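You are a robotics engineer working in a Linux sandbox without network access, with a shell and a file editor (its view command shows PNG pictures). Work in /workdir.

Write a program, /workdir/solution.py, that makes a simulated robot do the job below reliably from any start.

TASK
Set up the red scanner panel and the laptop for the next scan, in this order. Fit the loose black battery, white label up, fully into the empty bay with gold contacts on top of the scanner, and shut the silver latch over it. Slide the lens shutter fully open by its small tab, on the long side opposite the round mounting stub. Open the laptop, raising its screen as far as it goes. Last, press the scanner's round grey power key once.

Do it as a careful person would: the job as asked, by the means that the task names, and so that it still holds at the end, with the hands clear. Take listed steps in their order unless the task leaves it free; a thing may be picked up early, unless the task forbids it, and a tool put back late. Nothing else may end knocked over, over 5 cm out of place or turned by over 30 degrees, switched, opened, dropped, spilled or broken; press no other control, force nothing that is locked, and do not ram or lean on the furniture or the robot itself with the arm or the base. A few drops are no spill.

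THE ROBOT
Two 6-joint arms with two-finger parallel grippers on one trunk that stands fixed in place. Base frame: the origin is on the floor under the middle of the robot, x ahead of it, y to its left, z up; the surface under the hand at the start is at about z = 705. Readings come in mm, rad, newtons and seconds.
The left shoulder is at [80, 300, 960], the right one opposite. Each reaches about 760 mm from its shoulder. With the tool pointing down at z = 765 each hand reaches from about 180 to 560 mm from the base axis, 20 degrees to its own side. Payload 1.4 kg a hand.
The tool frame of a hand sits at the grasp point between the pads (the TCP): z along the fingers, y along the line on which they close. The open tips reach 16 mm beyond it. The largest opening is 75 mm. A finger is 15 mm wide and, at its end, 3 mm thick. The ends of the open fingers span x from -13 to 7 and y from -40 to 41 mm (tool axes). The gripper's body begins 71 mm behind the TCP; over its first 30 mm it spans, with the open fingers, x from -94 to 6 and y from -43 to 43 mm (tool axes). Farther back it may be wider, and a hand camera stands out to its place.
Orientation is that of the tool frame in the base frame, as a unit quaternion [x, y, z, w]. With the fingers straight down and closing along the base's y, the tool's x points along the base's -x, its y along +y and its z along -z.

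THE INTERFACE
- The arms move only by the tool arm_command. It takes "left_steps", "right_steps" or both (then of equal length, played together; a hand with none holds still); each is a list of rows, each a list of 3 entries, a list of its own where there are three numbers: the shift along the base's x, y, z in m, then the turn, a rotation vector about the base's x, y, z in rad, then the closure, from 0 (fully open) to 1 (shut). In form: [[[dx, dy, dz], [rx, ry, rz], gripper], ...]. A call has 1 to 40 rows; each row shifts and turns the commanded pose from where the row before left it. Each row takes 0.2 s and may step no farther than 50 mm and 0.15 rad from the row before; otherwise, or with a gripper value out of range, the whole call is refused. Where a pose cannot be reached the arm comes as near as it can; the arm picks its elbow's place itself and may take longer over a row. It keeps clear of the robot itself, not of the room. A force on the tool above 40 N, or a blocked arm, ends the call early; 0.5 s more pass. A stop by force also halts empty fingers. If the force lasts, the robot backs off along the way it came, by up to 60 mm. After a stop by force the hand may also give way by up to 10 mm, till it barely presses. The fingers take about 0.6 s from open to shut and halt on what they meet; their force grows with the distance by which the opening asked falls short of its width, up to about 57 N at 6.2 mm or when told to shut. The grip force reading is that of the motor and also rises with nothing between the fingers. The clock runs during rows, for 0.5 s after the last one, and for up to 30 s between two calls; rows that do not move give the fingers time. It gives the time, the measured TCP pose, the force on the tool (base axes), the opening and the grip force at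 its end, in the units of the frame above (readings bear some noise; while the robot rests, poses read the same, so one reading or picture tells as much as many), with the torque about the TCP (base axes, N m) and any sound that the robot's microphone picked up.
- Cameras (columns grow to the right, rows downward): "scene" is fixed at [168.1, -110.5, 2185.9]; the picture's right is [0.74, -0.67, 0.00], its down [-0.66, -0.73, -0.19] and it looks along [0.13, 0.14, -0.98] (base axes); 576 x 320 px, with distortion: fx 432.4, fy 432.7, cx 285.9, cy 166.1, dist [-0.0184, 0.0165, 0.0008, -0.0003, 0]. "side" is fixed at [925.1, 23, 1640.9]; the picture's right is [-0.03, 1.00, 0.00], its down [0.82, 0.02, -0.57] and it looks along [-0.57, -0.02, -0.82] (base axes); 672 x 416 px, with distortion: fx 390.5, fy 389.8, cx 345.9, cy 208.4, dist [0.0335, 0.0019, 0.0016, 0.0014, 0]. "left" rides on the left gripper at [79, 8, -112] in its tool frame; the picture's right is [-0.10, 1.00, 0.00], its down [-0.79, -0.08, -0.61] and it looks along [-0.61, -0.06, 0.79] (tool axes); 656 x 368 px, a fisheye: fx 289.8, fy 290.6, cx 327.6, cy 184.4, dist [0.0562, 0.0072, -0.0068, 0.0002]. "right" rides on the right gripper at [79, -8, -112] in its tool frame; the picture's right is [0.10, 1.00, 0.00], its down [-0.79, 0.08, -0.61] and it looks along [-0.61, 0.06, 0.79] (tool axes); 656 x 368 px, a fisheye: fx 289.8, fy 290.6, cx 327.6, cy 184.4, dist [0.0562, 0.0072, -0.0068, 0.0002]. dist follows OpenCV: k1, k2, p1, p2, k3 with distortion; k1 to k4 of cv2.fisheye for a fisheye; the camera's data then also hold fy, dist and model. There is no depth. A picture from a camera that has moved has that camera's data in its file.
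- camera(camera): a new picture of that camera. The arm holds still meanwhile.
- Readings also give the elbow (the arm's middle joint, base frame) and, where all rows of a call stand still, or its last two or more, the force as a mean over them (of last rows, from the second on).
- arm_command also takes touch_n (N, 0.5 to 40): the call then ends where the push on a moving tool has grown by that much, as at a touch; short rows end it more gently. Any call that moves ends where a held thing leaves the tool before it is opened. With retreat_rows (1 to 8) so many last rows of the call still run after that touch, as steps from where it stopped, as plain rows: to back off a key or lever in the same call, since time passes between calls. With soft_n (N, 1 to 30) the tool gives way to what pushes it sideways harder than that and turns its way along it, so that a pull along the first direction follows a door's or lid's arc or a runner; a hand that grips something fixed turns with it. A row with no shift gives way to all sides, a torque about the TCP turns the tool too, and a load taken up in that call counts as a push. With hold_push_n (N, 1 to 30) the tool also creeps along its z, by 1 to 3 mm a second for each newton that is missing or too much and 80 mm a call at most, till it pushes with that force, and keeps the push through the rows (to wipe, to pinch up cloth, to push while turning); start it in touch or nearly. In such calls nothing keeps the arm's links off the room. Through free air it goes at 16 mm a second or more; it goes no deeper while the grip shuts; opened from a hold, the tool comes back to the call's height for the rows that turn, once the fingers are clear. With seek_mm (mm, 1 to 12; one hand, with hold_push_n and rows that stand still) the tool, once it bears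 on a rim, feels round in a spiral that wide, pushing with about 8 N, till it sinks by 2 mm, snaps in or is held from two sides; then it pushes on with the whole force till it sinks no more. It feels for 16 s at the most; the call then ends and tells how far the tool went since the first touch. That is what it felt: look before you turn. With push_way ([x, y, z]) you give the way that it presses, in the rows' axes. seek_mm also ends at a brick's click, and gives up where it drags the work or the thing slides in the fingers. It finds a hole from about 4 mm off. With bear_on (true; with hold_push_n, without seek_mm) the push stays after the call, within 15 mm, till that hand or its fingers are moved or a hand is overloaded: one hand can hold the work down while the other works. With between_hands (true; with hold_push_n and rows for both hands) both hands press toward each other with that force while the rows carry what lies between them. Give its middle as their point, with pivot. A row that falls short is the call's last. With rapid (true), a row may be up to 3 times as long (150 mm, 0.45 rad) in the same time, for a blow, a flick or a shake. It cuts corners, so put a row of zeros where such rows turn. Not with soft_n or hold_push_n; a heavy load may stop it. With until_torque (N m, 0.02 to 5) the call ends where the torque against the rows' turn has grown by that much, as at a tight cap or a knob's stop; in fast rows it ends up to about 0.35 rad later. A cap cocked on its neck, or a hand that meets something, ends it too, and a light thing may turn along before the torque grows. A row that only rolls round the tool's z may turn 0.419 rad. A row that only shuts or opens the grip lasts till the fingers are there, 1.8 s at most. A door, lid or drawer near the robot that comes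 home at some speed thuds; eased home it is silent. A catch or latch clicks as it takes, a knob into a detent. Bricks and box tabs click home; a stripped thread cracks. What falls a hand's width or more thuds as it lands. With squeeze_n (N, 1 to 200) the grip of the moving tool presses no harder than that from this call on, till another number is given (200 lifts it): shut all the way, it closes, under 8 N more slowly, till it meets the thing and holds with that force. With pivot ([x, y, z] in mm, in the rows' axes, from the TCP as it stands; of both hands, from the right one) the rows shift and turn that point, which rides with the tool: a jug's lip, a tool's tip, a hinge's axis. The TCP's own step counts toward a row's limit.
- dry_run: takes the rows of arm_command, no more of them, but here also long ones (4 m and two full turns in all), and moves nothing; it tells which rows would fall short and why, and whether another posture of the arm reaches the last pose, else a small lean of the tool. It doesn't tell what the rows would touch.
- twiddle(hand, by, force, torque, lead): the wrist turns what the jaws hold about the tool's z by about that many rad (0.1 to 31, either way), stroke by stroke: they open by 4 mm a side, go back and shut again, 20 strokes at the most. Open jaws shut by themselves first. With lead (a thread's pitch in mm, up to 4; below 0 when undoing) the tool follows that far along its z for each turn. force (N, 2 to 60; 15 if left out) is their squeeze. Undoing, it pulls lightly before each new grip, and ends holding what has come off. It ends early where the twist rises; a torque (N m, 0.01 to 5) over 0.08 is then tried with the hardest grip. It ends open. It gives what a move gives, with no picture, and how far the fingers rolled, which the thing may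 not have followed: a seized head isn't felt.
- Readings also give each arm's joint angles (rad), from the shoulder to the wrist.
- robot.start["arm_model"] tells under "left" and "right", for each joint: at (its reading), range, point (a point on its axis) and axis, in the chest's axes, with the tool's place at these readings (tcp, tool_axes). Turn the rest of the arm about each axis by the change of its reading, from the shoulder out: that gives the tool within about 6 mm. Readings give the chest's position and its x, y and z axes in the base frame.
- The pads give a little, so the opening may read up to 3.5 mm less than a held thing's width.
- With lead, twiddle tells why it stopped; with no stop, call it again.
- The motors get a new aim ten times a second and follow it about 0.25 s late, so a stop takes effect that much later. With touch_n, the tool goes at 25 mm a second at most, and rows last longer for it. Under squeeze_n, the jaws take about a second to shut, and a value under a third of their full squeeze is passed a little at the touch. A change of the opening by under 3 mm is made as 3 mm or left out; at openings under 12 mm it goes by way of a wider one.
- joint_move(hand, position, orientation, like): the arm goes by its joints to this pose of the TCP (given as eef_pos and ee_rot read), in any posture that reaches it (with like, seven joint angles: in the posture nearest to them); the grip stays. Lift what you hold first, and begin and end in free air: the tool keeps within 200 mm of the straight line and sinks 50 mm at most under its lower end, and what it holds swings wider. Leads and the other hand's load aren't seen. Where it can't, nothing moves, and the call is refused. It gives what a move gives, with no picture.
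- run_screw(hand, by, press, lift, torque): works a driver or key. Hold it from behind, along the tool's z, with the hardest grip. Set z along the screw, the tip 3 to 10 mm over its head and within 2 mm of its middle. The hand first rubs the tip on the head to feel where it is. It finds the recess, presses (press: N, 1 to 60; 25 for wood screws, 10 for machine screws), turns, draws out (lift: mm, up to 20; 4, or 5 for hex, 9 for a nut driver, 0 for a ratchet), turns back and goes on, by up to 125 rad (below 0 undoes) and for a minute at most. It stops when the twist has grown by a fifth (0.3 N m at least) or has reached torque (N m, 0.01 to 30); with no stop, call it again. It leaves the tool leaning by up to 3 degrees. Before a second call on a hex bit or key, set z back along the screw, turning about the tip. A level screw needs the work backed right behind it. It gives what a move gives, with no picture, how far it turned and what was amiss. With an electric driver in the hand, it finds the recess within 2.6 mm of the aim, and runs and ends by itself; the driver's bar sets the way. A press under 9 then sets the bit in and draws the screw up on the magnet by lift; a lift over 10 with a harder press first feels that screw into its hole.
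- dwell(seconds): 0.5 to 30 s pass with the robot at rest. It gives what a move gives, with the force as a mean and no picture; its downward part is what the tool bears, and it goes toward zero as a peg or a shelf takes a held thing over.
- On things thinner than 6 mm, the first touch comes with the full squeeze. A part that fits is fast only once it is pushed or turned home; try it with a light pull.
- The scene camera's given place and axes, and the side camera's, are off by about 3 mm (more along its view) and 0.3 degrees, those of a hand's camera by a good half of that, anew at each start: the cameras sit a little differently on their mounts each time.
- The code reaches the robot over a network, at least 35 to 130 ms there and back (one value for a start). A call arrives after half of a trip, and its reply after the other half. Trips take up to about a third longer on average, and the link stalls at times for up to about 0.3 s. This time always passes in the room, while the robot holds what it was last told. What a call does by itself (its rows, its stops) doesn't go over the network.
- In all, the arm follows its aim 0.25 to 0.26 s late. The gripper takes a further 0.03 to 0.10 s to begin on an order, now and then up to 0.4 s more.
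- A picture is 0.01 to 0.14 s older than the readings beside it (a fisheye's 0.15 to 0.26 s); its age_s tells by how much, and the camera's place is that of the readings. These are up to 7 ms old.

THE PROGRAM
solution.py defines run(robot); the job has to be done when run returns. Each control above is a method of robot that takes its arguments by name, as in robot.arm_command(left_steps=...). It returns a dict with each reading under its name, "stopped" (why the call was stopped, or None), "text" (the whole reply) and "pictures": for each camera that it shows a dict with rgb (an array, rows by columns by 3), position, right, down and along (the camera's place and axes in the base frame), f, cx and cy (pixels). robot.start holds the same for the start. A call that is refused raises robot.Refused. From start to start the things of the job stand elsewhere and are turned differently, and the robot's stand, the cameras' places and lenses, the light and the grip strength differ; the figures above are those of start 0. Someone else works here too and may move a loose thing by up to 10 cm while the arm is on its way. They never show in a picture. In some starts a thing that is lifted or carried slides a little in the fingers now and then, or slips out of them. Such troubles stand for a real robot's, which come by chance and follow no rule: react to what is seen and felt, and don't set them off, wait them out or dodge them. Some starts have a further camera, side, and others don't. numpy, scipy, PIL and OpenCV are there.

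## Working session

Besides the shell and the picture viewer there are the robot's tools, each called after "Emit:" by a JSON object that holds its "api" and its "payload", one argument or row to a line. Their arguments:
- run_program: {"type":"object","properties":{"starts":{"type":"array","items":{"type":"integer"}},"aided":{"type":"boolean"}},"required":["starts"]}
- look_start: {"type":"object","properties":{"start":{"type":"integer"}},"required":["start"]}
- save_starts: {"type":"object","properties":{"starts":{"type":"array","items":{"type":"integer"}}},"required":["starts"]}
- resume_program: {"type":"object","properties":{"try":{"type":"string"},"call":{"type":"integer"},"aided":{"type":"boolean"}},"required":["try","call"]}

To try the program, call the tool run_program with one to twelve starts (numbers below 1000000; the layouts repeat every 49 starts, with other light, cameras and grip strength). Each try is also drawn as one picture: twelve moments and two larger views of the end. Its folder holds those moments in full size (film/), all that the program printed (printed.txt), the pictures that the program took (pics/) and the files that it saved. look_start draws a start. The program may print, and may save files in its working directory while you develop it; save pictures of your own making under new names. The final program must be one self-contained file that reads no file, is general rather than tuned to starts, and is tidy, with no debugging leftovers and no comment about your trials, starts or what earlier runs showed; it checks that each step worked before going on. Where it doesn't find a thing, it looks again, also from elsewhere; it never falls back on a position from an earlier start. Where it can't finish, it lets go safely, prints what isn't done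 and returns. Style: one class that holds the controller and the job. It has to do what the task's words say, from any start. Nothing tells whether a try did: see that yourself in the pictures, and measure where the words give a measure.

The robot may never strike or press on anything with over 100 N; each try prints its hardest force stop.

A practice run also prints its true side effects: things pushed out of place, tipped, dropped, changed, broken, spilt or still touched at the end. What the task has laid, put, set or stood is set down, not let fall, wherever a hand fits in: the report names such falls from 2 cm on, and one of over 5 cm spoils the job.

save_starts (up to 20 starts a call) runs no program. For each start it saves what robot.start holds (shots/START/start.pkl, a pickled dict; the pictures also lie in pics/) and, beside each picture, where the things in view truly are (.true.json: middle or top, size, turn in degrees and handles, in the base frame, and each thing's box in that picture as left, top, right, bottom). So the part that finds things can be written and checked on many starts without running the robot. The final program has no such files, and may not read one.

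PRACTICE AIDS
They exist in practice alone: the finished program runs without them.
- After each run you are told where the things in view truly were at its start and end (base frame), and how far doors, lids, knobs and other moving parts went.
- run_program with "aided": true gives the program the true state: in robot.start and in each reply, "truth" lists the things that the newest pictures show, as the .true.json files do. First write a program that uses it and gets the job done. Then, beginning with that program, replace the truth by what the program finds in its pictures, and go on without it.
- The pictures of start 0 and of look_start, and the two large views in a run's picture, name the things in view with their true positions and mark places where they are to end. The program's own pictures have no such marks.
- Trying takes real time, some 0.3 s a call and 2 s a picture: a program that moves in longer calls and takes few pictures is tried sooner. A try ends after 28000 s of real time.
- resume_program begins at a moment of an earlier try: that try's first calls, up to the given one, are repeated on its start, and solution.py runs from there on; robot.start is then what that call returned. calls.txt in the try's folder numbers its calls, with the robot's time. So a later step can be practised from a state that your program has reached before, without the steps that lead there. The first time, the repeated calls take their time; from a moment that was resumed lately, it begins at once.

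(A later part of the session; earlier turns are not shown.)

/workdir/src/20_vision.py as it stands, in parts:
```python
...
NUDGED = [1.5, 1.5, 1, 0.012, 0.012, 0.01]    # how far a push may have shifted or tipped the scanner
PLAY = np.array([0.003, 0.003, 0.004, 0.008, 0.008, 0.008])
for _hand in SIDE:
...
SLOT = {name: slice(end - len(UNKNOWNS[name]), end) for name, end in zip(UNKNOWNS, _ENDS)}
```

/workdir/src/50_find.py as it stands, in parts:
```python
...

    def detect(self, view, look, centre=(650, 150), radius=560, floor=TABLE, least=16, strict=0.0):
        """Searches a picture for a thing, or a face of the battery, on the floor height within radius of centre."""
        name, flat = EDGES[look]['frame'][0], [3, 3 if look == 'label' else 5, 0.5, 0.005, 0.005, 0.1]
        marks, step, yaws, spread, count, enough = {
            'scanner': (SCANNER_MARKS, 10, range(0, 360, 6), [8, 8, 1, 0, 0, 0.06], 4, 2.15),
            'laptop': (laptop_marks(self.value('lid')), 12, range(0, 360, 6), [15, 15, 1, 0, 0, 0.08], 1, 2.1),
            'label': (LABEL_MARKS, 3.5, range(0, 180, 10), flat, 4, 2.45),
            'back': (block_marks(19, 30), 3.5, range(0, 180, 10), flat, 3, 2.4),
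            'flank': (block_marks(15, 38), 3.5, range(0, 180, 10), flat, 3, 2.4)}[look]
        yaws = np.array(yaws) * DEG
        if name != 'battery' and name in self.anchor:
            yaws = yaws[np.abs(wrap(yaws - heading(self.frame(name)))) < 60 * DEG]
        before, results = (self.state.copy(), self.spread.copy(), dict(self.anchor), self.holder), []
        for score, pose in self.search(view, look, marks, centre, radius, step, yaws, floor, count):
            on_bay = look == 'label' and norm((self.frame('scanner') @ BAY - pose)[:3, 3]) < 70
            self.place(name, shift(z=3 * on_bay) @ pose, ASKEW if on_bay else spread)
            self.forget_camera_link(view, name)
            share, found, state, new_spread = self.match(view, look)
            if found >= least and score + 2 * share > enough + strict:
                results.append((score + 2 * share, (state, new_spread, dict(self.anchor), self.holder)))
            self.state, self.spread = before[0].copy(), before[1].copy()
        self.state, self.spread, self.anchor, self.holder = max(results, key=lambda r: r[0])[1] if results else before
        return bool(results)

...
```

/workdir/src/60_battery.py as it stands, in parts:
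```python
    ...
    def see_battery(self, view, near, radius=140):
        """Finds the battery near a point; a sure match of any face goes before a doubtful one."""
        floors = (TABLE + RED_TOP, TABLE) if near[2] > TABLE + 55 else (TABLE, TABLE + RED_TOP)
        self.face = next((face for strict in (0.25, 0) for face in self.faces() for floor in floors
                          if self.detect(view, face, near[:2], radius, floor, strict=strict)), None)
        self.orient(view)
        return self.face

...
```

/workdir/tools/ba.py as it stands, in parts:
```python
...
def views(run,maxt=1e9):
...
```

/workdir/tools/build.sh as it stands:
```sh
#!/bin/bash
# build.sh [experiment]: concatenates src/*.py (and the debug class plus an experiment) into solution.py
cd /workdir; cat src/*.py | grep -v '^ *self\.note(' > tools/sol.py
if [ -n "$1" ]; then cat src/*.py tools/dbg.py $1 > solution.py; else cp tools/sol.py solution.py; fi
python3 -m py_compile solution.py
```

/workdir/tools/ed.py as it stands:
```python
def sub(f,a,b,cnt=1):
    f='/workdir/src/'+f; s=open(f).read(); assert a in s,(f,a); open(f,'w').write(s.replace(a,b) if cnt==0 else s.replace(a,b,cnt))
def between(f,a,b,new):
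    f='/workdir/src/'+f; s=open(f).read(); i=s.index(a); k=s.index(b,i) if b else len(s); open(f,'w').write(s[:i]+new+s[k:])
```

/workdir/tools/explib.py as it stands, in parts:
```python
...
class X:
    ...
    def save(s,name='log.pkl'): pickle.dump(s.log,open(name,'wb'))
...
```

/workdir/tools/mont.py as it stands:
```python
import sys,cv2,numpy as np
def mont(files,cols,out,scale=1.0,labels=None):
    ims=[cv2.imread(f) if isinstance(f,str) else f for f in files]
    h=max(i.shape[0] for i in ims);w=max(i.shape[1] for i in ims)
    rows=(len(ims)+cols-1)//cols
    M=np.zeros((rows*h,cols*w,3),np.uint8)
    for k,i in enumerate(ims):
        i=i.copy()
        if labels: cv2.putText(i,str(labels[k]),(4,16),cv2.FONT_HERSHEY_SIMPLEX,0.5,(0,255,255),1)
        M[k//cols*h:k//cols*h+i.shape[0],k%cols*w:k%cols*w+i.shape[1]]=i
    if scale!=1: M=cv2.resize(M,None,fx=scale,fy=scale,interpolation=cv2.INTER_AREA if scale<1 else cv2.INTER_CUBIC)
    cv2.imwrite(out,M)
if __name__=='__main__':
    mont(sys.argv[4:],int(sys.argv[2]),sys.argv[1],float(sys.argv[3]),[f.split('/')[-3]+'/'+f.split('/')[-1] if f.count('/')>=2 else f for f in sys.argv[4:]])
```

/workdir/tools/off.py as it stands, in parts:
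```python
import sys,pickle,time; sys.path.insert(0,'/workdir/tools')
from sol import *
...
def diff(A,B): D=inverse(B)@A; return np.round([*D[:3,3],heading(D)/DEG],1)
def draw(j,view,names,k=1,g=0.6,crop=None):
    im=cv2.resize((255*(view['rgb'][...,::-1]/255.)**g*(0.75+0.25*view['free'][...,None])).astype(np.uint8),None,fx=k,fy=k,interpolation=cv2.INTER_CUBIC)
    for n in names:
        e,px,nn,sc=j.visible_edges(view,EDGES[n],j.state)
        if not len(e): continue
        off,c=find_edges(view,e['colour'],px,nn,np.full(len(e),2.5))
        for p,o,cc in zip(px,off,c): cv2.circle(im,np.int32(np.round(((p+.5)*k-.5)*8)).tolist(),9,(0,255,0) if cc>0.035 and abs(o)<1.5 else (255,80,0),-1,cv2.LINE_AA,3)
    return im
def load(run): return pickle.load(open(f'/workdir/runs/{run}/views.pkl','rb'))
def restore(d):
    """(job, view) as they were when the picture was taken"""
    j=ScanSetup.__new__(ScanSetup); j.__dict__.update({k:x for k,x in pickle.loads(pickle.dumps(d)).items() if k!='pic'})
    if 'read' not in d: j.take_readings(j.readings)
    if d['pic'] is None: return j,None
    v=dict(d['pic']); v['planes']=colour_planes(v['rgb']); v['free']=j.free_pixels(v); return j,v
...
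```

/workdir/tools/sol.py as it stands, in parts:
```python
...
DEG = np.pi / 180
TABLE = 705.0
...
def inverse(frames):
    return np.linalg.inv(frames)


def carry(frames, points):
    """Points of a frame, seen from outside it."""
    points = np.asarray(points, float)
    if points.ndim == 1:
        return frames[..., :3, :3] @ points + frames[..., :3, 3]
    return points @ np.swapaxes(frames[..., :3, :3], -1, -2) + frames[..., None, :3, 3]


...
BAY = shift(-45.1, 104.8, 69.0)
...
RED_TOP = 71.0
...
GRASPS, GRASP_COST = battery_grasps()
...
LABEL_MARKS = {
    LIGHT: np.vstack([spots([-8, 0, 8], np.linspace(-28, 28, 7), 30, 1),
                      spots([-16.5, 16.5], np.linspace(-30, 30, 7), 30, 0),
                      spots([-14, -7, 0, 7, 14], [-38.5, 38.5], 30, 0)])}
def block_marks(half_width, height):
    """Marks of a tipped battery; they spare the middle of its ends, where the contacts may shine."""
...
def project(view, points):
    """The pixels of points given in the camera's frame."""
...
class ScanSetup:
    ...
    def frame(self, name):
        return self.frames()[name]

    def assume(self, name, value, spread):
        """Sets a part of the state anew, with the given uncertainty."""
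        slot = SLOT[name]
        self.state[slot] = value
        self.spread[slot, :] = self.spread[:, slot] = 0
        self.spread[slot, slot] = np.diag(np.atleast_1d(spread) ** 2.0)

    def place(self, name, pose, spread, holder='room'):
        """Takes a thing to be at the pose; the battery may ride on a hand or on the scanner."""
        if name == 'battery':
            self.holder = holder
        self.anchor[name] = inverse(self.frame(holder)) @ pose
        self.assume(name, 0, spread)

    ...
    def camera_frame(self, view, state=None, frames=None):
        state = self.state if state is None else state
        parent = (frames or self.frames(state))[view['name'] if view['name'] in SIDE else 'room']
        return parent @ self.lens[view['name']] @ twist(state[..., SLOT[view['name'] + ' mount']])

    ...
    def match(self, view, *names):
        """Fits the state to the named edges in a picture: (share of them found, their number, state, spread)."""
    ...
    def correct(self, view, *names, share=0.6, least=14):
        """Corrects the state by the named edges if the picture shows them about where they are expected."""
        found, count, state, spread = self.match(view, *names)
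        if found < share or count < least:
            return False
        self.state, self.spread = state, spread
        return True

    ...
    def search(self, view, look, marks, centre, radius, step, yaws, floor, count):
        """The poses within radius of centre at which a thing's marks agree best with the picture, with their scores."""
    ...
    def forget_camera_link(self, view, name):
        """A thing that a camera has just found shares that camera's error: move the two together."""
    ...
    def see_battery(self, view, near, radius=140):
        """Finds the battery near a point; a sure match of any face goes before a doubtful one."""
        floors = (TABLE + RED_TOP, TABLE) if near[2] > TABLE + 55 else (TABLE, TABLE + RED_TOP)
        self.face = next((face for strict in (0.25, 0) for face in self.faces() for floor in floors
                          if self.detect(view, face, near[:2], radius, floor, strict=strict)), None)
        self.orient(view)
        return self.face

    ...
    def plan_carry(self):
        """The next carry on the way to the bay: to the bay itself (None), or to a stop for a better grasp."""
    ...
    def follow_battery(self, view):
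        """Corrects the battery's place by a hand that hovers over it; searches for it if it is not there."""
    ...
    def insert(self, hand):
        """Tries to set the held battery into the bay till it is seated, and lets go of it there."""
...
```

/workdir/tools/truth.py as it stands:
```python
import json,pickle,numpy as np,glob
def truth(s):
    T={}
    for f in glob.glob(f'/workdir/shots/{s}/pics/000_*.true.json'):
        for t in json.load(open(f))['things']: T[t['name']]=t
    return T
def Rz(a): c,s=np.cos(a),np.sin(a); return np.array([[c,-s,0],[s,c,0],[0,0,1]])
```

```bash
cd /workdir && python3 - <<'EOF'
import sys; sys.path.insert(0,'/workdir/tools')
from ed import *
sub('20_vision.py', """PLAY = np.array""", """ASKEW = [3, 3, 4, 0.08, 0.12, 0.1]    # how a battery may lie on the bay's rim
PLAY = np.array""")
EOF
cat > v/t_askew.py <<'EOF'
from off import *
np.set_printoptions(suppress=True)
V=load('071_start411')
def rel(j):
    D=inverse(j.frame('scanner')@BAY)@j.frame('battery'); return np.round(np.r_[D[:3,3],Rotation.from_matrix(D[:3,:3]).as_rotvec()/DEG],1), np.sqrt(np.diag(j.spread)[SLOT['battery']]).round(2)
for k in (21,22,25,38,39,44):
    j,v=restore(V[k]); 
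    j.correct(v,'scanner')
    print(k,v['name'],j.see_battery(v,carry(j.frame('scanner')@BAY,[0,0,30])),*rel(j), j.match(v,'label')[:2])
for a,b in ((21,22),(21,25),(38,39)):
    j,v=restore(V[a]); j.correct(v,'scanner'); j.see_battery(v,carry(j.frame('scanner')@BAY,[0,0,30]))
    k,w=restore(V[b]); k.anchor['battery']=j.anchor['battery']; k.assume('battery',j.state[SLOT['battery']],np.sqrt(np.diag(j.spread)[SLOT['battery']])); k.face='label'; k.holder='room'
    before=k.frame('battery'); k.follow_battery(w); print(a,b,k.face,*rel(k),k.match(w,'label')[:2], diff(k.frame('battery'),before))
    k.grasp_cost=GRASP_COST.copy(); p=k.plan_carry(); print('  plan',p and (p[0],p[1],p[2] is None))
EOF
tools/build.sh && tools/py < v/t_askew.py
```

```text
21 left label [ -6.    0.1   7.4  -1.5  -1.1 -19.6] [2.55 2.03 1.36 0.06 0.06 0.01] (np.float64(1.0), 36)
22 left label [ -4.8  -2.9  11.   -6.1  -4.9 -19.2] [1.98 1.58 1.38 0.02 0.03 0.01] (np.float64(1.0), 36)
25 right label [ -4.6   2.6   7.8  -6.3  -4.5 -19.8] [1.93 2.2  1.31 0.01 0.04 0.01] (np.float64(1.0), 36)
38 left label [ -3.3  -1.8   8.9  -2.9  -3.5 -17. ] [2.29 1.76 1.86 0.04 0.05 0.01] (np.float64(1.0), 34)
39 left label [-32.4 -50.4 -65.8  -0.4   0.  -18.2] [1.75 1.66 0.5  0.   0.   0.01] (np.float64(1.0), 18)
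44 left None [-44.8  93.7 -65.5   0.    0.1 -10.2] [1.56 1.54 0.5  0.   0.   0.01] (np.float64(0.0), 0)
21 22 label [ -5.5  -3.5   9.5  -6.6  -3.6 -19.3] [1.66 1.3  0.99 0.02 0.03 0.01] (np.float64(1.0), 36) [ 1.2 -2.4  1.1  0.3]
  plan ('right', np.int64(43), True)
21 25 label [ -4.5   1.5   8.3  -6.2  -4.5 -19.7] [1.6  1.73 0.99 0.01 0.03 0.01] (np.float64(1.0), 36) [-0.8  2.5 -0.6 -0.1]
  plan ('left', np.int64(43), True)
38 39 label [ -3.6  -1.7   9.5  -4.5  -4.4 -17.5] [1.52 1.28 1.08 0.01 0.03 0.01] (np.float64(1.0), 36) [-0.9  1.  -0.2 -0.4]
  plan ('left', np.int64(43), True)
```

```bash
cd /workdir && tools/py <<'EOF'
from off import *
np.set_printoptions(suppress=True)
V=load('071_start411')
ims=[]
for k in (22,25,39):
    j,v=restore(V[k]); j.correct(v,'scanner'); c=carry(j.frame('scanner')@BAY,[0,0,30])
    for floor in (TABLE+RED_TOP,TABLE+RED_TOP+7,TABLE):
        b=(j.state.copy(),j.spread.copy(),dict(j.anchor))
        for score,pose in j.search(v,'label',LABEL_MARKS,c[:2],140,3.5,np.arange(0,180,10)*DEG,floor,2):
            j.place('battery',pose,ASKEW if floor>TABLE else [3,3,.5,.005,.005,.1]); j.forget_camera_link(v,'battery'); m=j.match(v,'label')
            print(k,floor,'%.2f %.2f %d'%(score,m[0],m[1]),diff(pose,j.frame('scanner')@BAY))
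            if floor==TABLE and m[0]>0.8: j.state=m[2]; ims.append(draw(j,v,['label']))
            j.state,j.spread,j.anchor=b[0].copy(),b[1].copy(),dict(b[2])
if ims: cv2.imwrite('/workdir/v/a.png',np.hstack(ims[:2]))
EOF
```

```text
22 776.0 0.59 1.00 36 [ -6.9   3.7   3.5 -21.3]
22 776.0 0.51 0.32 9 [42.8 37.6  3.5 -1.3]
22 783.0 0.54 0.30 8 [42.9 41.1 10.5  8.7]
22 783.0 0.45 0.33 7 [ 57.1  47.8  10.5 -81.3]
22 705.0 0.70 0.86 19 [-39.7 -55.1 -67.5 -21.3]
22 705.0 0.66 0.52 13 [-67.3 -37.  -67.5 -21.3]
25 776.0 0.78 1.00 36 [ -6.9   3.6   4.7 -21.1]
25 776.0 0.50 0.53 17 [ 38.  -28.7   4.7 -71.1]
25 783.0 0.56 0.39 11 [112.5  22.3  11.7  -1.1]
25 783.0 0.49 0.22 5 [ 91.8  40.2  11.7 -91.1]
25 705.0 0.70 1.00 19 [-36.1 -58.8 -66.3 -21.1]
25 705.0 0.58 0.33 12 [-77.5 -23.  -66.3 -51.1]
39 776.0 0.60 1.00 36 [ -5.9  -3.9   5.  -17.5]
39 776.0 0.60 0.47 17 [156.  -62.6   5.1   2.5]
39 783.0 0.58 0.39 14 [151.4  -3.2  11.8   2.5]
39 783.0 0.58 0.53 19 [151.7 -36.2  12.    2.5]
39 705.0 0.74 1.00 18 [-35.3 -56.2 -65.6 -17.5]
39 705.0 0.67 0.56 15 [-65.1 -42.  -65.6 -27.5]
```

View /workdir/v/a.png

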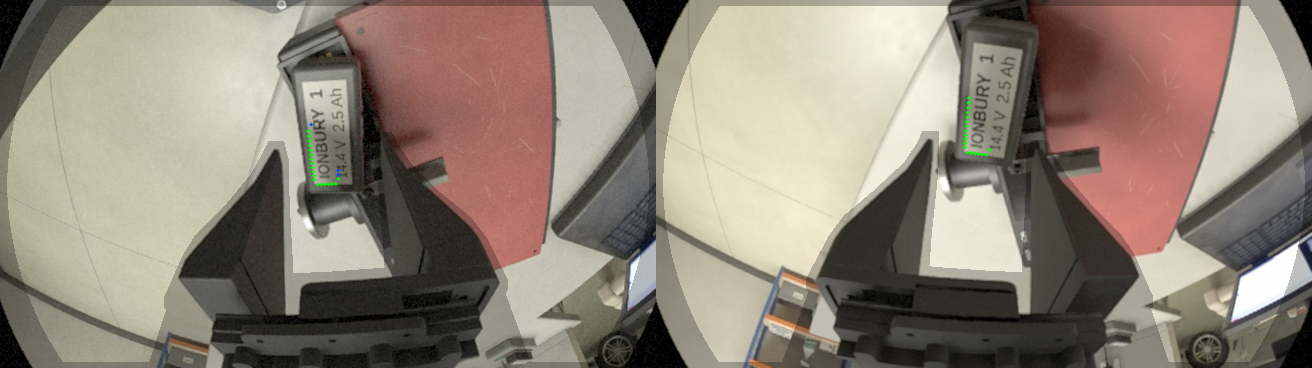

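```bash
cd /workdir && python3 - <<'EOF'
import sys; sys.path.insert(0,'/workdir/tools')
from ed import *
sub('50_find.py', """            if found >= least and score + 2 * share > enough + strict:
""", """            if found >= least + 10 * (strict and look == 'label') and score + 2 * share > enough + 0.25 * strict:
""")
sub('50_find.py', "least=16, strict=0.0):", "least=16, strict=False):")
sub('60_battery.py', "for strict in (0.25, 0) for face", "for strict in (True, False) for face")
EOF
grep -n "strict" src/*.py; tools/build.sh && tools/py < v/t_askew.py; grep -l 'slipped' runs/0[4-7]*/printed.txt | tr '\n' ' '
```

```text
src/50_find.py:4:    def detect(self, view, look, centre=(650, 150), radius=560, floor=TABLE, least=16, strict=False):
src/50_find.py:22:            if found >= least + 10 * (strict and look == 'label') and score + 2 * share > enough + 0.25 * strict:
src/60_battery.py:11:        self.face = next((face for strict in (True, False) for face in self.faces() for floor in floors
src/60_battery.py:12:                          if self.detect(view, face, near[:2], radius, floor, strict=strict)), None)
21 left label [ -6.    0.1   7.4  -1.5  -1.1 -19.6] [2.55 2.03 1.36 0.06 0.06 0.01] (np.float64(1.0), 36)
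22 left label [ -4.8  -2.9  11.   -6.1  -4.9 -19.2] [1.98 1.58 1.38 0.02 0.03 0.01] (np.float64(1.0), 36)
25 right label [ -4.6   2.6   7.8  -6.3  -4.5 -19.8] [1.93 2.2  1.31 0.01 0.04 0.01] (np.float64(1.0), 36)
38 left label [ -3.3  -1.8   8.9  -2.9  -3.5 -17. ] [2.29 1.76 1.86 0.04 0.05 0.01] (np.float64(1.0), 34)
39 left label [ -4.3  -2.    8.7  -4.9  -3.3 -17.5] [1.91 1.54 1.29 0.02 0.04 0.01] (np.float64(1.0), 36)
44 left None [-44.8  93.7 -65.5   0.    0.1 -10.2] [1.56 1.54 0.5  0.   0.   0.01] (np.float64(0.0), 0)
21 22 label [ -5.5  -3.5   9.5  -6.6  -3.6 -19.3] [1.66 1.3  0.99 0.02 0.03 0.01] (np.float64(1.0), 36) [ 1.2 -2.4  1.1  0.3]
  plan ('right', np.int64(43), True)
21 25 label [ -4.5   1.5   8.3  -6.2  -4.5 -19.7] [1.6  1.73 0.99 0.01 0.03 0.01] (np.float64(1.0), 36) [-0.8  2.5 -0.6 -0.1]
  plan ('left', np.int64(43), True)
38 39 label [ -3.6  -1.7   9.5  -4.5  -4.4 -17.5] [1.52 1.28 1.08 0.01 0.03 0.01] (np.float64(1.0), 36) [-0.9  1.  -0.2 -0.4]
  plan ('left', np.int64(43), True)
runs/040_start213/printed.txt runs/040_start232/printed.txt runs/041_start232/printed.txt runs/047_start0/printed.txt runs/055_start349/printed.txt runs/055_start389/printed.txt runs/056_start407/printed.txt runs/057_start407/printed.txt runs/061_start333/printed.txt runs/061_start407/printed.txt runs/063_start333/printed.txt runs/063_start407/printed.txt runs/065_start431/printed.txt runs/066_start411/printed.txt runs/066_start431/printed.txt runs/068_start475/printed.txt runs/070_start455/printed.txt runs/071_start411/printed.txt 
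```

```bash
cd /workdir && for r in 066_start431 066_start411 065_start431 070_start455 063_start333 063_start407 055_start349 055_start389; do echo "== $r"; grep -v '^$' runs/$r/printed.txt | grep -E -A60 'slipped' | grep -E '^(Mishap|pick|set down|hover|drag |left in|DONE fit|RESULT|levers|  HEARD.*(thud|snap))' | awk '{print} /^(DONE fit|levers)/{exit}' | cut -c1-130 | head -14; done
```

```text
== 066_start431
Mishap: the battery slipped out of the fingers
pick flank left pitch -20 [ 0.  0. 29.] battery at [270.  323.8 705.    0.   -0.   50.2]
set down at [ 10.1 105.2 113.1 -69.3  69.3 -69.3]
pick end right pitch -20 [ 0.  0. 29.] battery at [379.1  62.3 817.4 -65.9 -78.8  78.3]
set down at [ 44.2  99.2  71.5   0.   -0.  135.3]
pick back right pitch -20 [ 0.  0. 29.] battery at [364.7  73.3 776.1   0.   -0.   54. ]
Mishap: the battery slipped out of the fingers
levers [   0. -565. -344. -101.  -12.   17.]
== 066_start411
Mishap: the battery slipped out of the fingers
pick label left pitch 0 [ 0.  0. 28.] battery at [437.4 153.1 775.7   0.    0.    2. ]
hover in bay [ 3.3 -2.9 16.1 -4.9 -9.   0.6]
  HEARD 102.7 snap
left in bay [-0.1 -0.9 -0.3 -0.3 -0.3 -0.1]
levers [   0. -504. -313.  -80.   -9.   12.]
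== 065_start431
Mishap: the battery slipped out of the fingers
pick label left pitch -20 [ 0.  0. 29.] battery at [ 265.6  272.2  704.9   -0.    -0.  -127.5]
hover in bay [ 3.  -3.9 17.3 -5.2 -9.   0.3]
  HEARD 73.4 snap
left in bay [ 0.1  0.6  3.5 -0.2  0.3 -0.1]
DONE fit the battery t80
== 070_start455
Mishap: the battery slipped out of the fingers
pick label left pitch -10 [ 0.  0. 29.] battery at [226.6 285.2 705.1  -0.    0.  -24.3]
set down at [  25.8 -100.    70.8    0.     0.     0. ]
pick label left pitch 20 [ 0.  0. 29.] battery at [ 340.   172.8  774.1    0.4   -0.4 -136. ]
hover in bay [-3.9 -4.6 19.3 -5.2  8.8 -0.4]
  HEARD 97.1 snap
left in bay [ 0.1  0.6  0.8  0.2 -0.3  0. ]
DONE fit the battery t103
== 063_start333
Mishap: the battery slipped out of the fingers
pick label left pitch -20 [ 0.  0. 29.] battery at [224.7 285.7 705.1   0.    0.  -38.4]
  HEARD 75.2 snap
  HEARD 98.3 snap
Mishap: the left hand has met something
set down at [ 45. 105.  71.   0.   0.  45.]
pick label left pitch 0 [ 0.  0. 28.] battery at [346.4  88.  775.8   0.    0.  145. ]
Mishap: the battery slipped out of the fingers
== 063_start407
Mishap: the battery slipped out of the fingers
pick label right pitch 0 [ 0.  0. 28.] battery at [257.1  51.2 775.9  -0.    0.  -18.6]
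  HEARD 231.6 snap
Mishap: the battery slipped out of the fingers
pick label left pitch 0 [ 0.  0. 28.] battery at [260.4  54.5 776.    0.   -0.  -19.6]
pick label right pitch 10 [ 0.  0. 29.] battery at [260.1  55.8 776.2   0.    0.  -19.4]
  HEARD 294.2 snap
  HEARD 316.8 snap
  HEARD 357.6 snap
  HEARD 377.8 snap
== 055_start349
Mishap: the battery slipped out of the fingers
pick label left pitch -10 [ 0.  0. 29.] battery at [289.9 146.7 705.    0.    0.  -85.7]
set down at [ 40.8 110.9  70.9   0.   -0.   90.4]
pick label left pitch 10 [ 0.  0. 29.] battery at [332.2 -50.2 774.8  -0.5  -0.1 114.7]
hover in bay [ 2.7  3.1 14.5  3.9 -6.9 -0.3]
  HEARD 112.5 snap
left in bay [-0.5  1.9  2.2 -1.   0.1 -0. ]
DONE fit the battery t118
== 055_start389
Mishap: the battery slipped out of the fingers
pick label left pitch 0 [ 0.  0. 28.] battery at [ 300.1  186.7  705.    -0.     0.  -107.3]
set down at [ 24.3 -99.7  71.2  -0.    0.   45. ]
pick label right pitch -10 [ 0.  0. 29.] battery at [ 315.9    3.4  774.1    0.2   -0.5 -127.9]
Mishap: the battery slipped out of the fingers
pick label right pitch 0 [ 0.  0. 28.] battery at [ 365.7  -94.   776.     0.     0.  -169.9]
hover in bay [ 1.9  3.4 15.8  3.9 -7.  -0.5]
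  HEARD 139.2 snap
left in bay [-0.7 -0.3  0.8 -0.7  0.1 -0.1]
DONE fit the battery t144
```

```bash
cd /workdir && grep -v '^$' runs/066_start431/printed.txt | grep -v '^T ' | grep -B3 -A40 'pick back' | grep -v '^push' | cut -c1-140 | head -44; grep -n -A14 'def attempt' runs/066_start431/solution.py
```

```text
  detect left flank False
  detect left flank False
  detect left back True
pick back right pitch -20 [ 0.  0. 29.] battery at [364.7  73.3 776.1   0.   -0.   54. ]
  see 29 right ('scanner',) 0.93 77 True
  see 29 right ('back',) 0.47 18 False
  detect right flank False
  detect right flank False
  detect right flank False
  detect right flank False
  see 30 right ('scanner',) 0.77 53 True
  detect right flank False
  detect right flank False
  detect right flank False
  detect right flank False
  detect scene flank False
  detect side flank False
  see 33 left ('scanner',) 1.00 104 True
  detect left flank False
  detect left flank False
  detect left flank False
  detect left flank False
  see 34 left ('scanner',) 0.62 28 True
  detect left flank False
  detect left flank False
  detect left flank False
  detect left flank False
  see 35 left ('scanner',) 0.89 8 False
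  detect left flank False
  detect left flank False
  detect left flank False
  detect left flank False
  see 36 right ('scanner',) 0.00 0 False
  detect right flank False
  detect right flank False
  detect right flank False
  detect right flank False
  see 37 right ('scanner',) 0.98 93 True
  detect right flank False
  detect right flank False
  detect right flank False
  detect right flank False
  see 38 left ('scanner',) 0.90 28 True
  detect left flank False
1962:    def attempt(self, step):
1963-        """Does a step, and begins it anew after a mishap; True once it is seen to be done."""
1964-        for _ in range(5):
1965-            try:
1966-                return step()
1967-            except (RuntimeError, self.robot.Refused) as mishap:
1968-                print('Mishap:', mishap)
1969-            try:
1970-                self.recover()
1971-            except (RuntimeError, self.robot.Refused) as mishap:
1972-                print('Mishap:', mishap)
1973-        return False
1974-
1975-    def do_job(self):
1976-        steps = {'find the scanner and the laptop': self.survey,
```

```bash
cd /workdir && grep -v '^$' runs/066_start431/printed.txt | grep -v '^T ' | grep -A2000 'pick back' | grep -v -E '^push|flank False|^  see' | cut -c1-140 | head -30; grep -c '^pick' runs/066_start431/printed.txt;  grep -E '^(pick|set down|Mishap)' runs/066_start431/printed.txt | cut -c1-120; tools/py <<'EOF'
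import pickle, numpy as np, cv2
from PIL import Image
V=pickle.load(open('/workdir/runs/066_start431/views.pkl','rb'))
ks=(28,29,33,37)
ims=[V[k]['pic']['rgb'] for k in ks]
print([ (k,V[k]['pic']['name'],V[k]['readings']['t']) for k in ks])
Image.fromarray(np.vstack([np.hstack(ims[i:i+2]) for i in (0,2)])).save('/workdir/v/a.png')
EOF
```

```text
pick back right pitch -20 [ 0.  0. 29.] battery at [364.7  73.3 776.1   0.   -0.   54. ]
Mishap: the battery is not to be seen
  detect left back True
pick back right pitch -10 [ 0. 10. 29.] battery at [364.5  73.5 776.    0.   -0.   54.6]
  detect left back True
pick back right pitch -10 [ 0.  0. 29.] battery at [363.8  72.4 776.    0.   -0.   53.7]
Mishap: the battery is not to be seen
  detect left back True
pick back right pitch -10 [ 0.  0. 29.] battery at [362.9  72.2 776.    0.   -0.   53.6]
set down at [ 40.2 104.  113.1 -69.3 -69.3  69.3]
pick end left pitch -20 [ 0.  0. 29.] battery at [357.4  44.5 819.9 -87.5 -12.    9.1]
Mishap: the fingers missed the battery
pick label left pitch 0 [ 0.  0. 28.] battery at [371.2  34.1 776.5  -0.1  -0.   10.3]
pick label right pitch 10 [ 0. 20. 29.] battery at [372.5  35.7 776.4  -0.    0.    9.9]
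set down at [  25.1  104.6   71.3   -0.     0.  -135. ]
pick label left pitch 0 [ 0.  0. 28.] battery at [353.6  58.6 771.7   0.5  -0.3 -33.2]
Mishap: the battery slipped out of the fingers
  HEARD 554.6 click
latch 92 t563
left shown 0.75
soft 6.635448020431789
levers [   0. -565. -344. -101.  -12.   17.]
EARLY
EARLY
EARLY
EARLY
EARLY
EARLY
EARLY
EARLY
11
pick label left pitch -30 [ 0.  0. 28.] battery at [206.3 278.  705.   -0.   -0.  -45.4]
Mishap: the battery slipped out of the fingers
pick flank left pitch -20 [ 0.  0. 29.] battery at [270.  323.8 705.    0.   -0.   50.2]
set down at [ 10.1 105.2 113.1 -69.3  69.3 -69.3]
pick end right pitch -20 [ 0.  0. 29.] battery at [379.1  62.3 817.4 -65.9 -78.8  78.3]
set down at [ 44.2  99.2  71.5   0.   -0.  135.3]
pick back right pitch -20 [ 0.  0. 29.] battery at [364.7  73.3 776.1   0.   -0.   54. ]
Mishap: the battery is not to be seen
pick back right pitch -10 [ 0. 10. 29.] battery at [364.5  73.5 776.    0.   -0.   54.6]
pick back right pitch -10 [ 0.  0. 29.] battery at [363.8  72.4 776.    0.   -0.   53.7]
Mishap: the battery is not to be seen
pick back right pitch -10 [ 0.  0. 29.] battery at [362.9  72.2 776.    0.   -0.   53.6]
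set down at [ 40.2 104.  113.1 -69.3 -69.3  69.3]
pick end left pitch -20 [ 0.  0. 29.] battery at [357.4  44.5 819.9 -87.5 -12.    9.1]
Mishap: the fingers missed the battery
pick label left pitch 0 [ 0.  0. 28.] battery at [371.2  34.1 776.5  -0.1  -0.   10.3]
pick label right pitch 10 [ 0. 20. 29.] battery at [372.5  35.7 776.4  -0.    0.    9.9]
set down at [  25.1  104.6   71.3   -0.     0.  -135. ]
pick label left pitch 0 [ 0.  0. 28.] battery at [353.6  58.6 771.7   0.5  -0.3 -33.2]
Mishap: the battery slipped out of the fingers
[(28, 'left', 162.7), (29, 'right', 176.7), (33, 'left', 195.7), (37, 'right', 219.7)]
```

View /workdir/v/a.png

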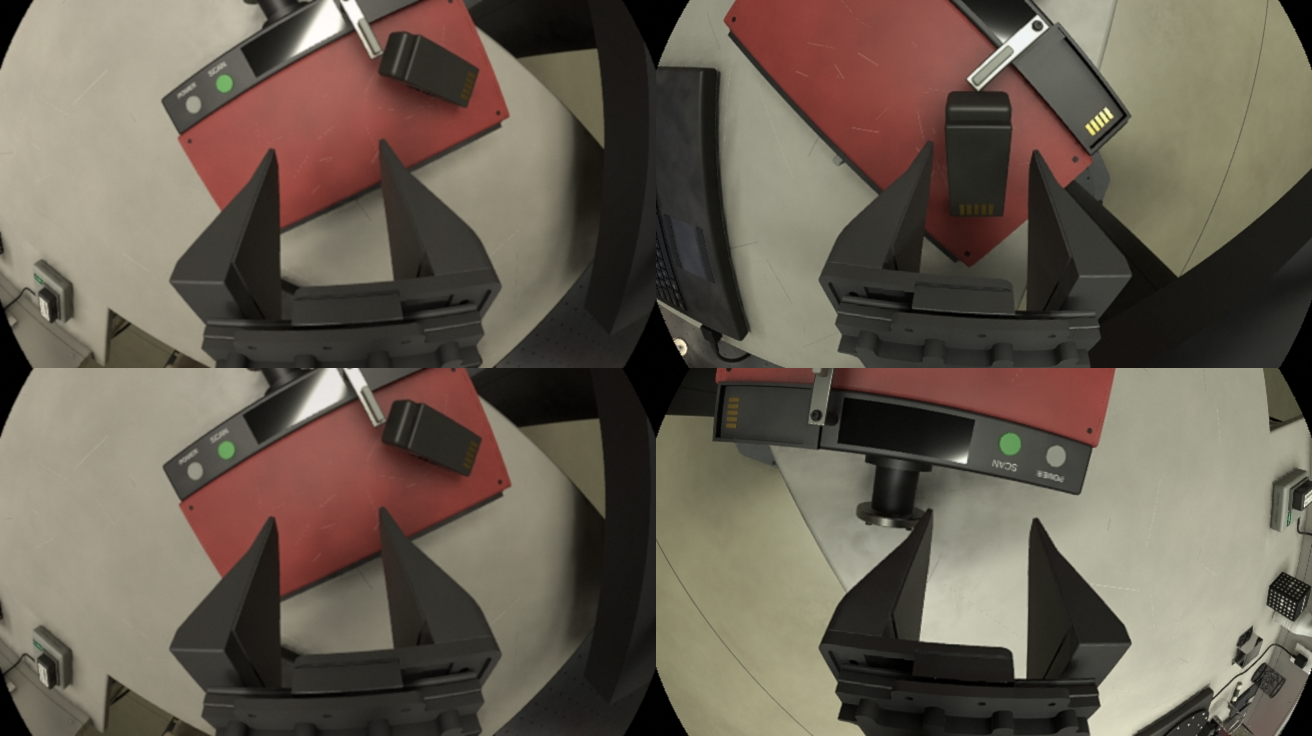

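```bash
cd /workdir && cat > v/t_back.py <<'EOF'
from off import *
np.set_printoptions(suppress=True)
V=load('066_start431')
ims=[]
for k in (28,29,33):
    j,v=restore(V[k]); j.correct(v,'scanner'); c=np.array([364,73,806.])
    for look,marks in (('back',block_marks(19,30)),('flank',block_marks(15,38))):
        b=(j.state.copy(),j.spread.copy(),dict(j.anchor))
        for n,(score,pose) in enumerate(j.search(v,look,marks,c[:2],140,3.5,np.arange(0,180,10)*DEG,TABLE+RED_TOP,2)):
            j.place('battery',pose,[3,5,.5,.005,.005,.1]); j.forget_camera_link(v,'battery'); m=j.match(v,look)
            print(k,look,'%.2f %.2f %d sum %.2f'%(score,m[0],m[1],score+2*m[0]),diff(pose,np.eye(4)))
            if n==0 and look=='back':
                j.state=m[2]; im=draw(j,v,[look],3); p=project(v,carry(inverse(j.camera_frame(v)),c))*3; x,y=np.clip(p.astype(int),240,[1700,860]); ims.append(im[y-240:y+240,x-220:x+220])
            j.state,j.spread,j.anchor=b[0].copy(),b[1].copy(),dict(b[2])
    print('->',j.see_battery(v,c))
cv2.imwrite('/workdir/v/a.png',np.hstack(ims))
EOF
tools/py < v/t_back.py
```

```text
28 back 0.90 0.76 35 sum 2.42 [367.5  73.  776.   50. ]
28 back 0.64 0.72 33 sum 2.07 [371.  66. 776.  90.]
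28 flank 0.91 0.38 15 sum 1.66 [367.5  73.  776.   50. ]
28 flank 0.64 0.44 11 sum 1.52 [462. 178. 776. 100.]
-> back
29 back 0.91 0.53 20 sum 1.96 [364.   76.5 776.   60. ]
29 back 0.67 0.07 2 sum 0.81 [374.5  76.5 776.   20. ]
29 flank 0.91 0.56 19 sum 2.02 [367.5  73.  776.   50. ]
29 flank 0.65 0.42 11 sum 1.50 [406.  160.5 776.  100. ]
-> None
33 back 0.90 0.74 34 sum 2.38 [367.5  73.  776.   50. ]
33 back 0.64 0.72 33 sum 2.07 [371.  66. 776.  90.]
33 flank 0.91 0.42 17 sum 1.76 [367.5  73.  776.   50. ]
33 flank 0.65 0.42 13 sum 1.49 [479.5 181.5 776.  100. ]
-> None
```

View /workdir/v/a.png

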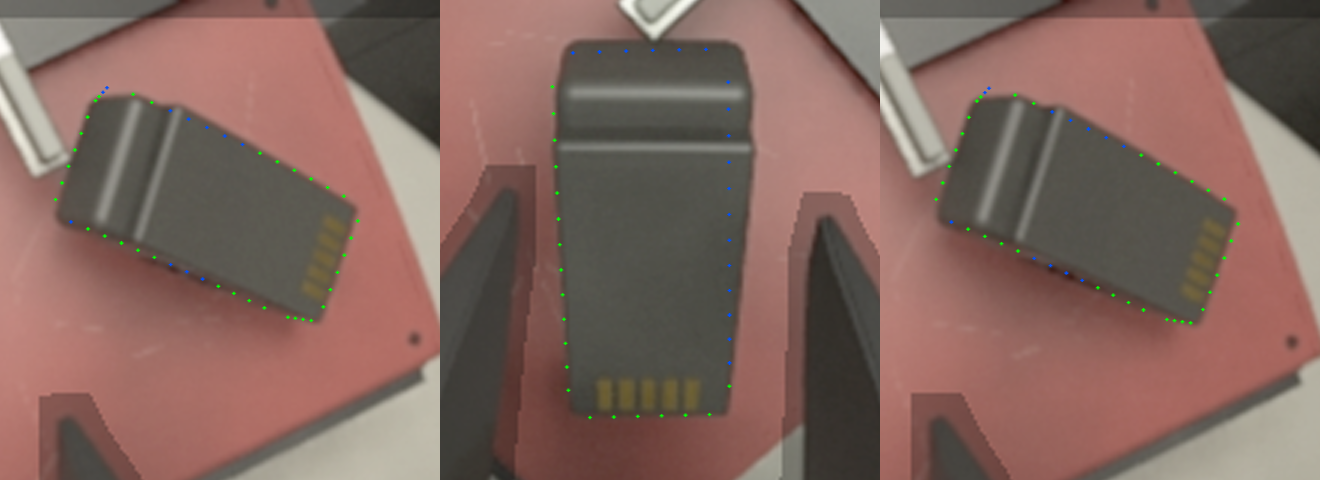

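```bash
cd /workdir && tools/build.sh && wc -l solution.py && python3 -c "import ast;ast.parse(open('solution.py').read());import solution;print('ok')" && cat src/50_find.py
```

```text
2002 solution.py
ok

    # ------------------------------------------------------------------ finding things

    def detect(self, view, look, centre=(650, 150), radius=560, floor=TABLE, least=16, strict=False):
        """Searches a picture for a thing, or a face of the battery, on the floor height within radius of centre."""
        name, flat = EDGES[look]['frame'][0], [3, 3 if look == 'label' else 5, 0.5, 0.005, 0.005, 0.1]
        marks, step, yaws, spread, count, enough = {
            'scanner': (SCANNER_MARKS, 10, range(0, 360, 6), [8, 8, 1, 0, 0, 0.06], 4, 2.15),
            'laptop': (laptop_marks(self.value('lid')), 12, range(0, 360, 6), [15, 15, 1, 0, 0, 0.08], 1, 2.1),
            'label': (LABEL_MARKS, 3.5, range(0, 180, 10), flat, 4, 2.45),
            'back': (block_marks(19, 30), 3.5, range(0, 180, 10), flat, 3, 2.4),
            'flank': (block_marks(15, 38), 3.5, range(0, 180, 10), flat, 3, 2.4)}[look]
        yaws = np.array(yaws) * DEG
        if name != 'battery' and name in self.anchor:
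            yaws = yaws[np.abs(wrap(yaws - heading(self.frame(name)))) < 60 * DEG]
        before, results = (self.state.copy(), self.spread.copy(), dict(self.anchor), self.holder), []
        for score, pose in self.search(view, look, marks, centre, radius, step, yaws, floor, count):
            on_bay = look == 'label' and norm((self.frame('scanner') @ BAY - pose)[:3, 3]) < 70
            self.place(name, shift(z=3 * on_bay) @ pose, ASKEW if on_bay else spread)
            self.forget_camera_link(view, name)
            share, found, state, new_spread = self.match(view, look)
            if found >= least + 10 * (strict and look == 'label') and score + 2 * share > enough + 0.25 * strict:
                results.append((score + 2 * share, (state, new_spread, dict(self.anchor), self.holder)))
            self.state, self.spread = before[0].copy(), before[1].copy()
        self.state, self.spread, self.anchor, self.holder = max(results, key=lambda r: r[0])[1] if results else before
        return bool(results)

    def forget_camera_link(self, view, name):
        """A thing that a camera has just found shares that camera's error: move the two together."""
        slot = SLOT[name]
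        values, axes = np.linalg.eigh(self.spread)
        root = axes * np.sqrt(np.maximum(values, 0))
        camera, thing = self.camera_frame(view), self.frame(name)
        moved = inverse(thing) @ self.camera_frame(view, self.state + 1e-3 * root.T) @ inverse(camera) @ thing / 1e-3
        ray = carry(inverse(thing), camera[:3, 3])
        root[slot][:2] += (moved[:, :2, 3] - moved[:, 2:3, 3] * ray[:2] / ray[2]).T
        root[slot][5] += moved[:, 1, 0]
        self.spread = root @ root.T

    def inspect(self, points, towards=UP, distances=(230, 270), hands=SIDE, shun=None):
        """A picture of the points by a hand camera, taken from about the direction towards."""
        points = np.atleast_2d(points)
        middle, turns = points.mean(0), leaning((0, 20, 40, 60, 80), 30)
        poses = np.concatenate([at(middle) @ turns @ at(-carry(CAMERA, distance * unit(np.array([0, -0.3, 1]))))
                                for distance in distances])
        eyes = carry(poses, CAMERA[:3, 3])
        right, down, _ = np.moveaxis(unit(carry(inverse(poses @ CAMERA), points)), -1, 0)
        shown = ((np.abs(right) < 0.8) & (np.abs(down) < 0.52) & (down < np.maximum(np.abs(right) - 0.25, 0))
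                 & self.in_sight(eyes[:, None], points, self.frames()))
        cost = 25 * angle_between(eyes - middle, towards) + norm(eyes - middle) / 30 - 40 * shown.mean(1)
        if shun is not None:
            cost += 20 * np.exp(-norm(eyes - shun) / 60)
        best = (-np.inf, None, None)
        for hand in hands:
            way = np.nan_to_num(norm((backward(hand, poses) - self.joints(hand)) * JOINT_LEVER))
            score = self.rate(hand, poses[:, None], self.width(hand), margin=25) - cost - way / 80
            score += 6 * self.is_out(hand)
            if score.max() > best[0]:
                best = score.max(), hand, poses[score.argmax()]
        if best[1] is None:
            raise RuntimeError('no hand can get a view')
        self.travel(*best[1:])
        return self.look(best[1])

    def survey(self):
        """Takes the hands up and out of the way, and finds the scanner and the laptop."""
        for hand in filter(self.is_out, SIDE):
            self.look(hand)
            self.move(hand, shift(z=max(995 - self.tool(hand)[2, 3], 5)) @ self.tool(hand), pace=40, still=0)
            self.play(hand, [PARK])
        for name in [name for name in ('scanner', 'laptop') if not self.see_fixed(name)]:
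            if not any(self.detect(self.inspect(point, distances=(400, 450)), name, point[:2], 400)
                       for point in LOOKOUTS):
                raise RuntimeError(f'the {name} is not to be seen')
        return True

    def see_fixed(self, name):
        """Corrects the place of the scanner or the laptop by the fixed cameras, or else searches their pictures."""
        views = [self.look(camera) for camera in self.fixed_cameras]
        if name in self.anchor and sum(self.correct(view, name, share=0.72, least=18) for view in views):
            return True
        around = (self.frame(name)[:2, 3], 200) if name in self.anchor else ()
        return any(self.detect(view, name, *around) for view in views)

    def calibrate(self, hand):
        """Learns an arm's errors from a picture of the scanner before that arm first goes near anything."""
        if hand not in self.calibrated:
            corners = np.column_stack(grid((-45, 110), (-130, 0, 130), [75]))
            next(self.scanner_views(corners, distances=(255, 295), hands=[hand], least=35))
            self.calibrated.add(hand)

    def confirmed(self, plan):
        """Makes a plan, and makes it anew if the errors of its arm have yet to be learnt."""
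        while found := plan():
            if found[0] in self.calibrated:
                return found
            self.calibrate(found[0])
        raise RuntimeError('the scanner is out of reach')

    def scanner_views(self, points, towards=UP, distances=(190, 230), hands=SIDE, least=20):
        """Pictures of points of the scanner, each from a new place, that have corrected the scanner's place."""
        eye = None
        for _ in range(4):
            scanner = self.frame('scanner')
            view = self.inspect(carry(scanner, points), scanner[:3, :3] @ towards, distances, hands, eye)
            eye = self.camera_frame(view)[:3, 3]
            if (self.correct(view, 'scanner', share=0.68, least=least)
                    or self.detect(view, 'scanner', scanner[:2, 3], 160, least=45)):
                yield view
            else:
                self.see_fixed('scanner')
        raise RuntimeError('the scanner is not where it was seen')

    def check_scanner(self, hand):
        """Corrects the scanner's place by a hand that is about to touch it; ends the move if it is not there."""
        view = self.look(hand)
        if (not self.correct(view, 'scanner', share=0.62, least=18)
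                and len(self.visible_edges(view, EDGES['scanner'], self.state)[0]) > 35):
            self.calibrated.discard(hand)
            raise RuntimeError('the scanner is not where it was seen')
        return view
```

```bash
cd /workdir && cat src/90_job.py && cat v/t_back.py
```

```text
    # ---------------------------------------------------------------------------- job

    def recover(self):
        """Lets go of all, the battery on the table or the scanner, takes the hands away and looks again."""
        for hand in filter(self.is_out, SIDE):
            self.relax(hand)
            if self.holder == hand:
                self.put_aside(hand)
            elif self.closure[hand] == 1 and self.width(hand) > 3:
                self.grip(hand, min(self.width(hand) + 20, OPEN))
            self.park(hand)
        for name in filter(self.anchor.__contains__, ('scanner', 'laptop')):
            self.see_fixed(name)

    def attempt(self, step):
        """Does a step, and begins it anew after any mishap; True once it is seen to be done."""
        for action in (step, self.recover) * 5:
            try:
                done = action()
                if action is step:
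                    return done
            except Exception as mishap:
                self.note(__import__('traceback').format_exc(-2) * (not isinstance(mishap, RuntimeError)), None)
                print('Mishap:', mishap)
        return False

    def do_job(self):
        """Takes the steps in their order, puts back what was slid, and tells what is left undone."""
        steps = {'find the scanner and the laptop': self.survey,
                 'fit the battery': self.fit_battery,
                 'shut the latch': self.shut_latch,
                 'open the shutter': self.open_shutter,
                 'open the laptop': self.open_laptop,
                 'press the power key': self.press_power_key}
        for name, step in steps.items():
            if not self.attempt(step):
                break
            self.done.append(name)
            self.note('DONE ' + name, None)
        left = list(steps)[len(self.done):]
        left += [f'slide the {name} back to its place' for name in list(self.home)
                 if not self.attempt(lambda: self.put_back(name))]
        for hand in SIDE:
            self.attempt(lambda: self.park(hand))
        print('Not done: ' + ', '.join(left) if left else 'All is done.')


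def run(robot):
    ScanSetup(robot).do_job()
from off import *
np.set_printoptions(suppress=True)
V=load('066_start431')
ims=[]
for k in (28,29,33):
    j,v=restore(V[k]); j.correct(v,'scanner'); c=np.array([364,73,806.])
    for look,marks in (('back',block_marks(19,30)),('flank',block_marks(15,38))):
        b=(j.state.copy(),j.spread.copy(),dict(j.anchor))
        for n,(score,pose) in enumerate(j.search(v,look,marks,c[:2],140,3.5,np.arange(0,180,10)*DEG,TABLE+RED_TOP,2)):
            j.place('battery',pose,[3,5,.5,.005,.005,.1]); j.forget_camera_link(v,'battery'); m=j.match(v,look)
            print(k,look,'%.2f %.2f %d sum %.2f'%(score,m[0],m[1],score+2*m[0]),diff(pose,np.eye(4)))
            if n==0 and look=='back':
                j.state=m[2]; im=draw(j,v,[look],3); p=project(v,carry(inverse(j.camera_frame(v)),c))*3; x,y=np.clip(p.astype(int),240,[1700,860]); ims.append(im[y-240:y+240,x-220:x+220])
            j.state,j.spread,j.anchor=b[0].copy(),b[1].copy(),dict(b[2])
    print('->',j.see_battery(v,c))
cv2.imwrite('/workdir/v/a.png',np.hstack(ims))
```

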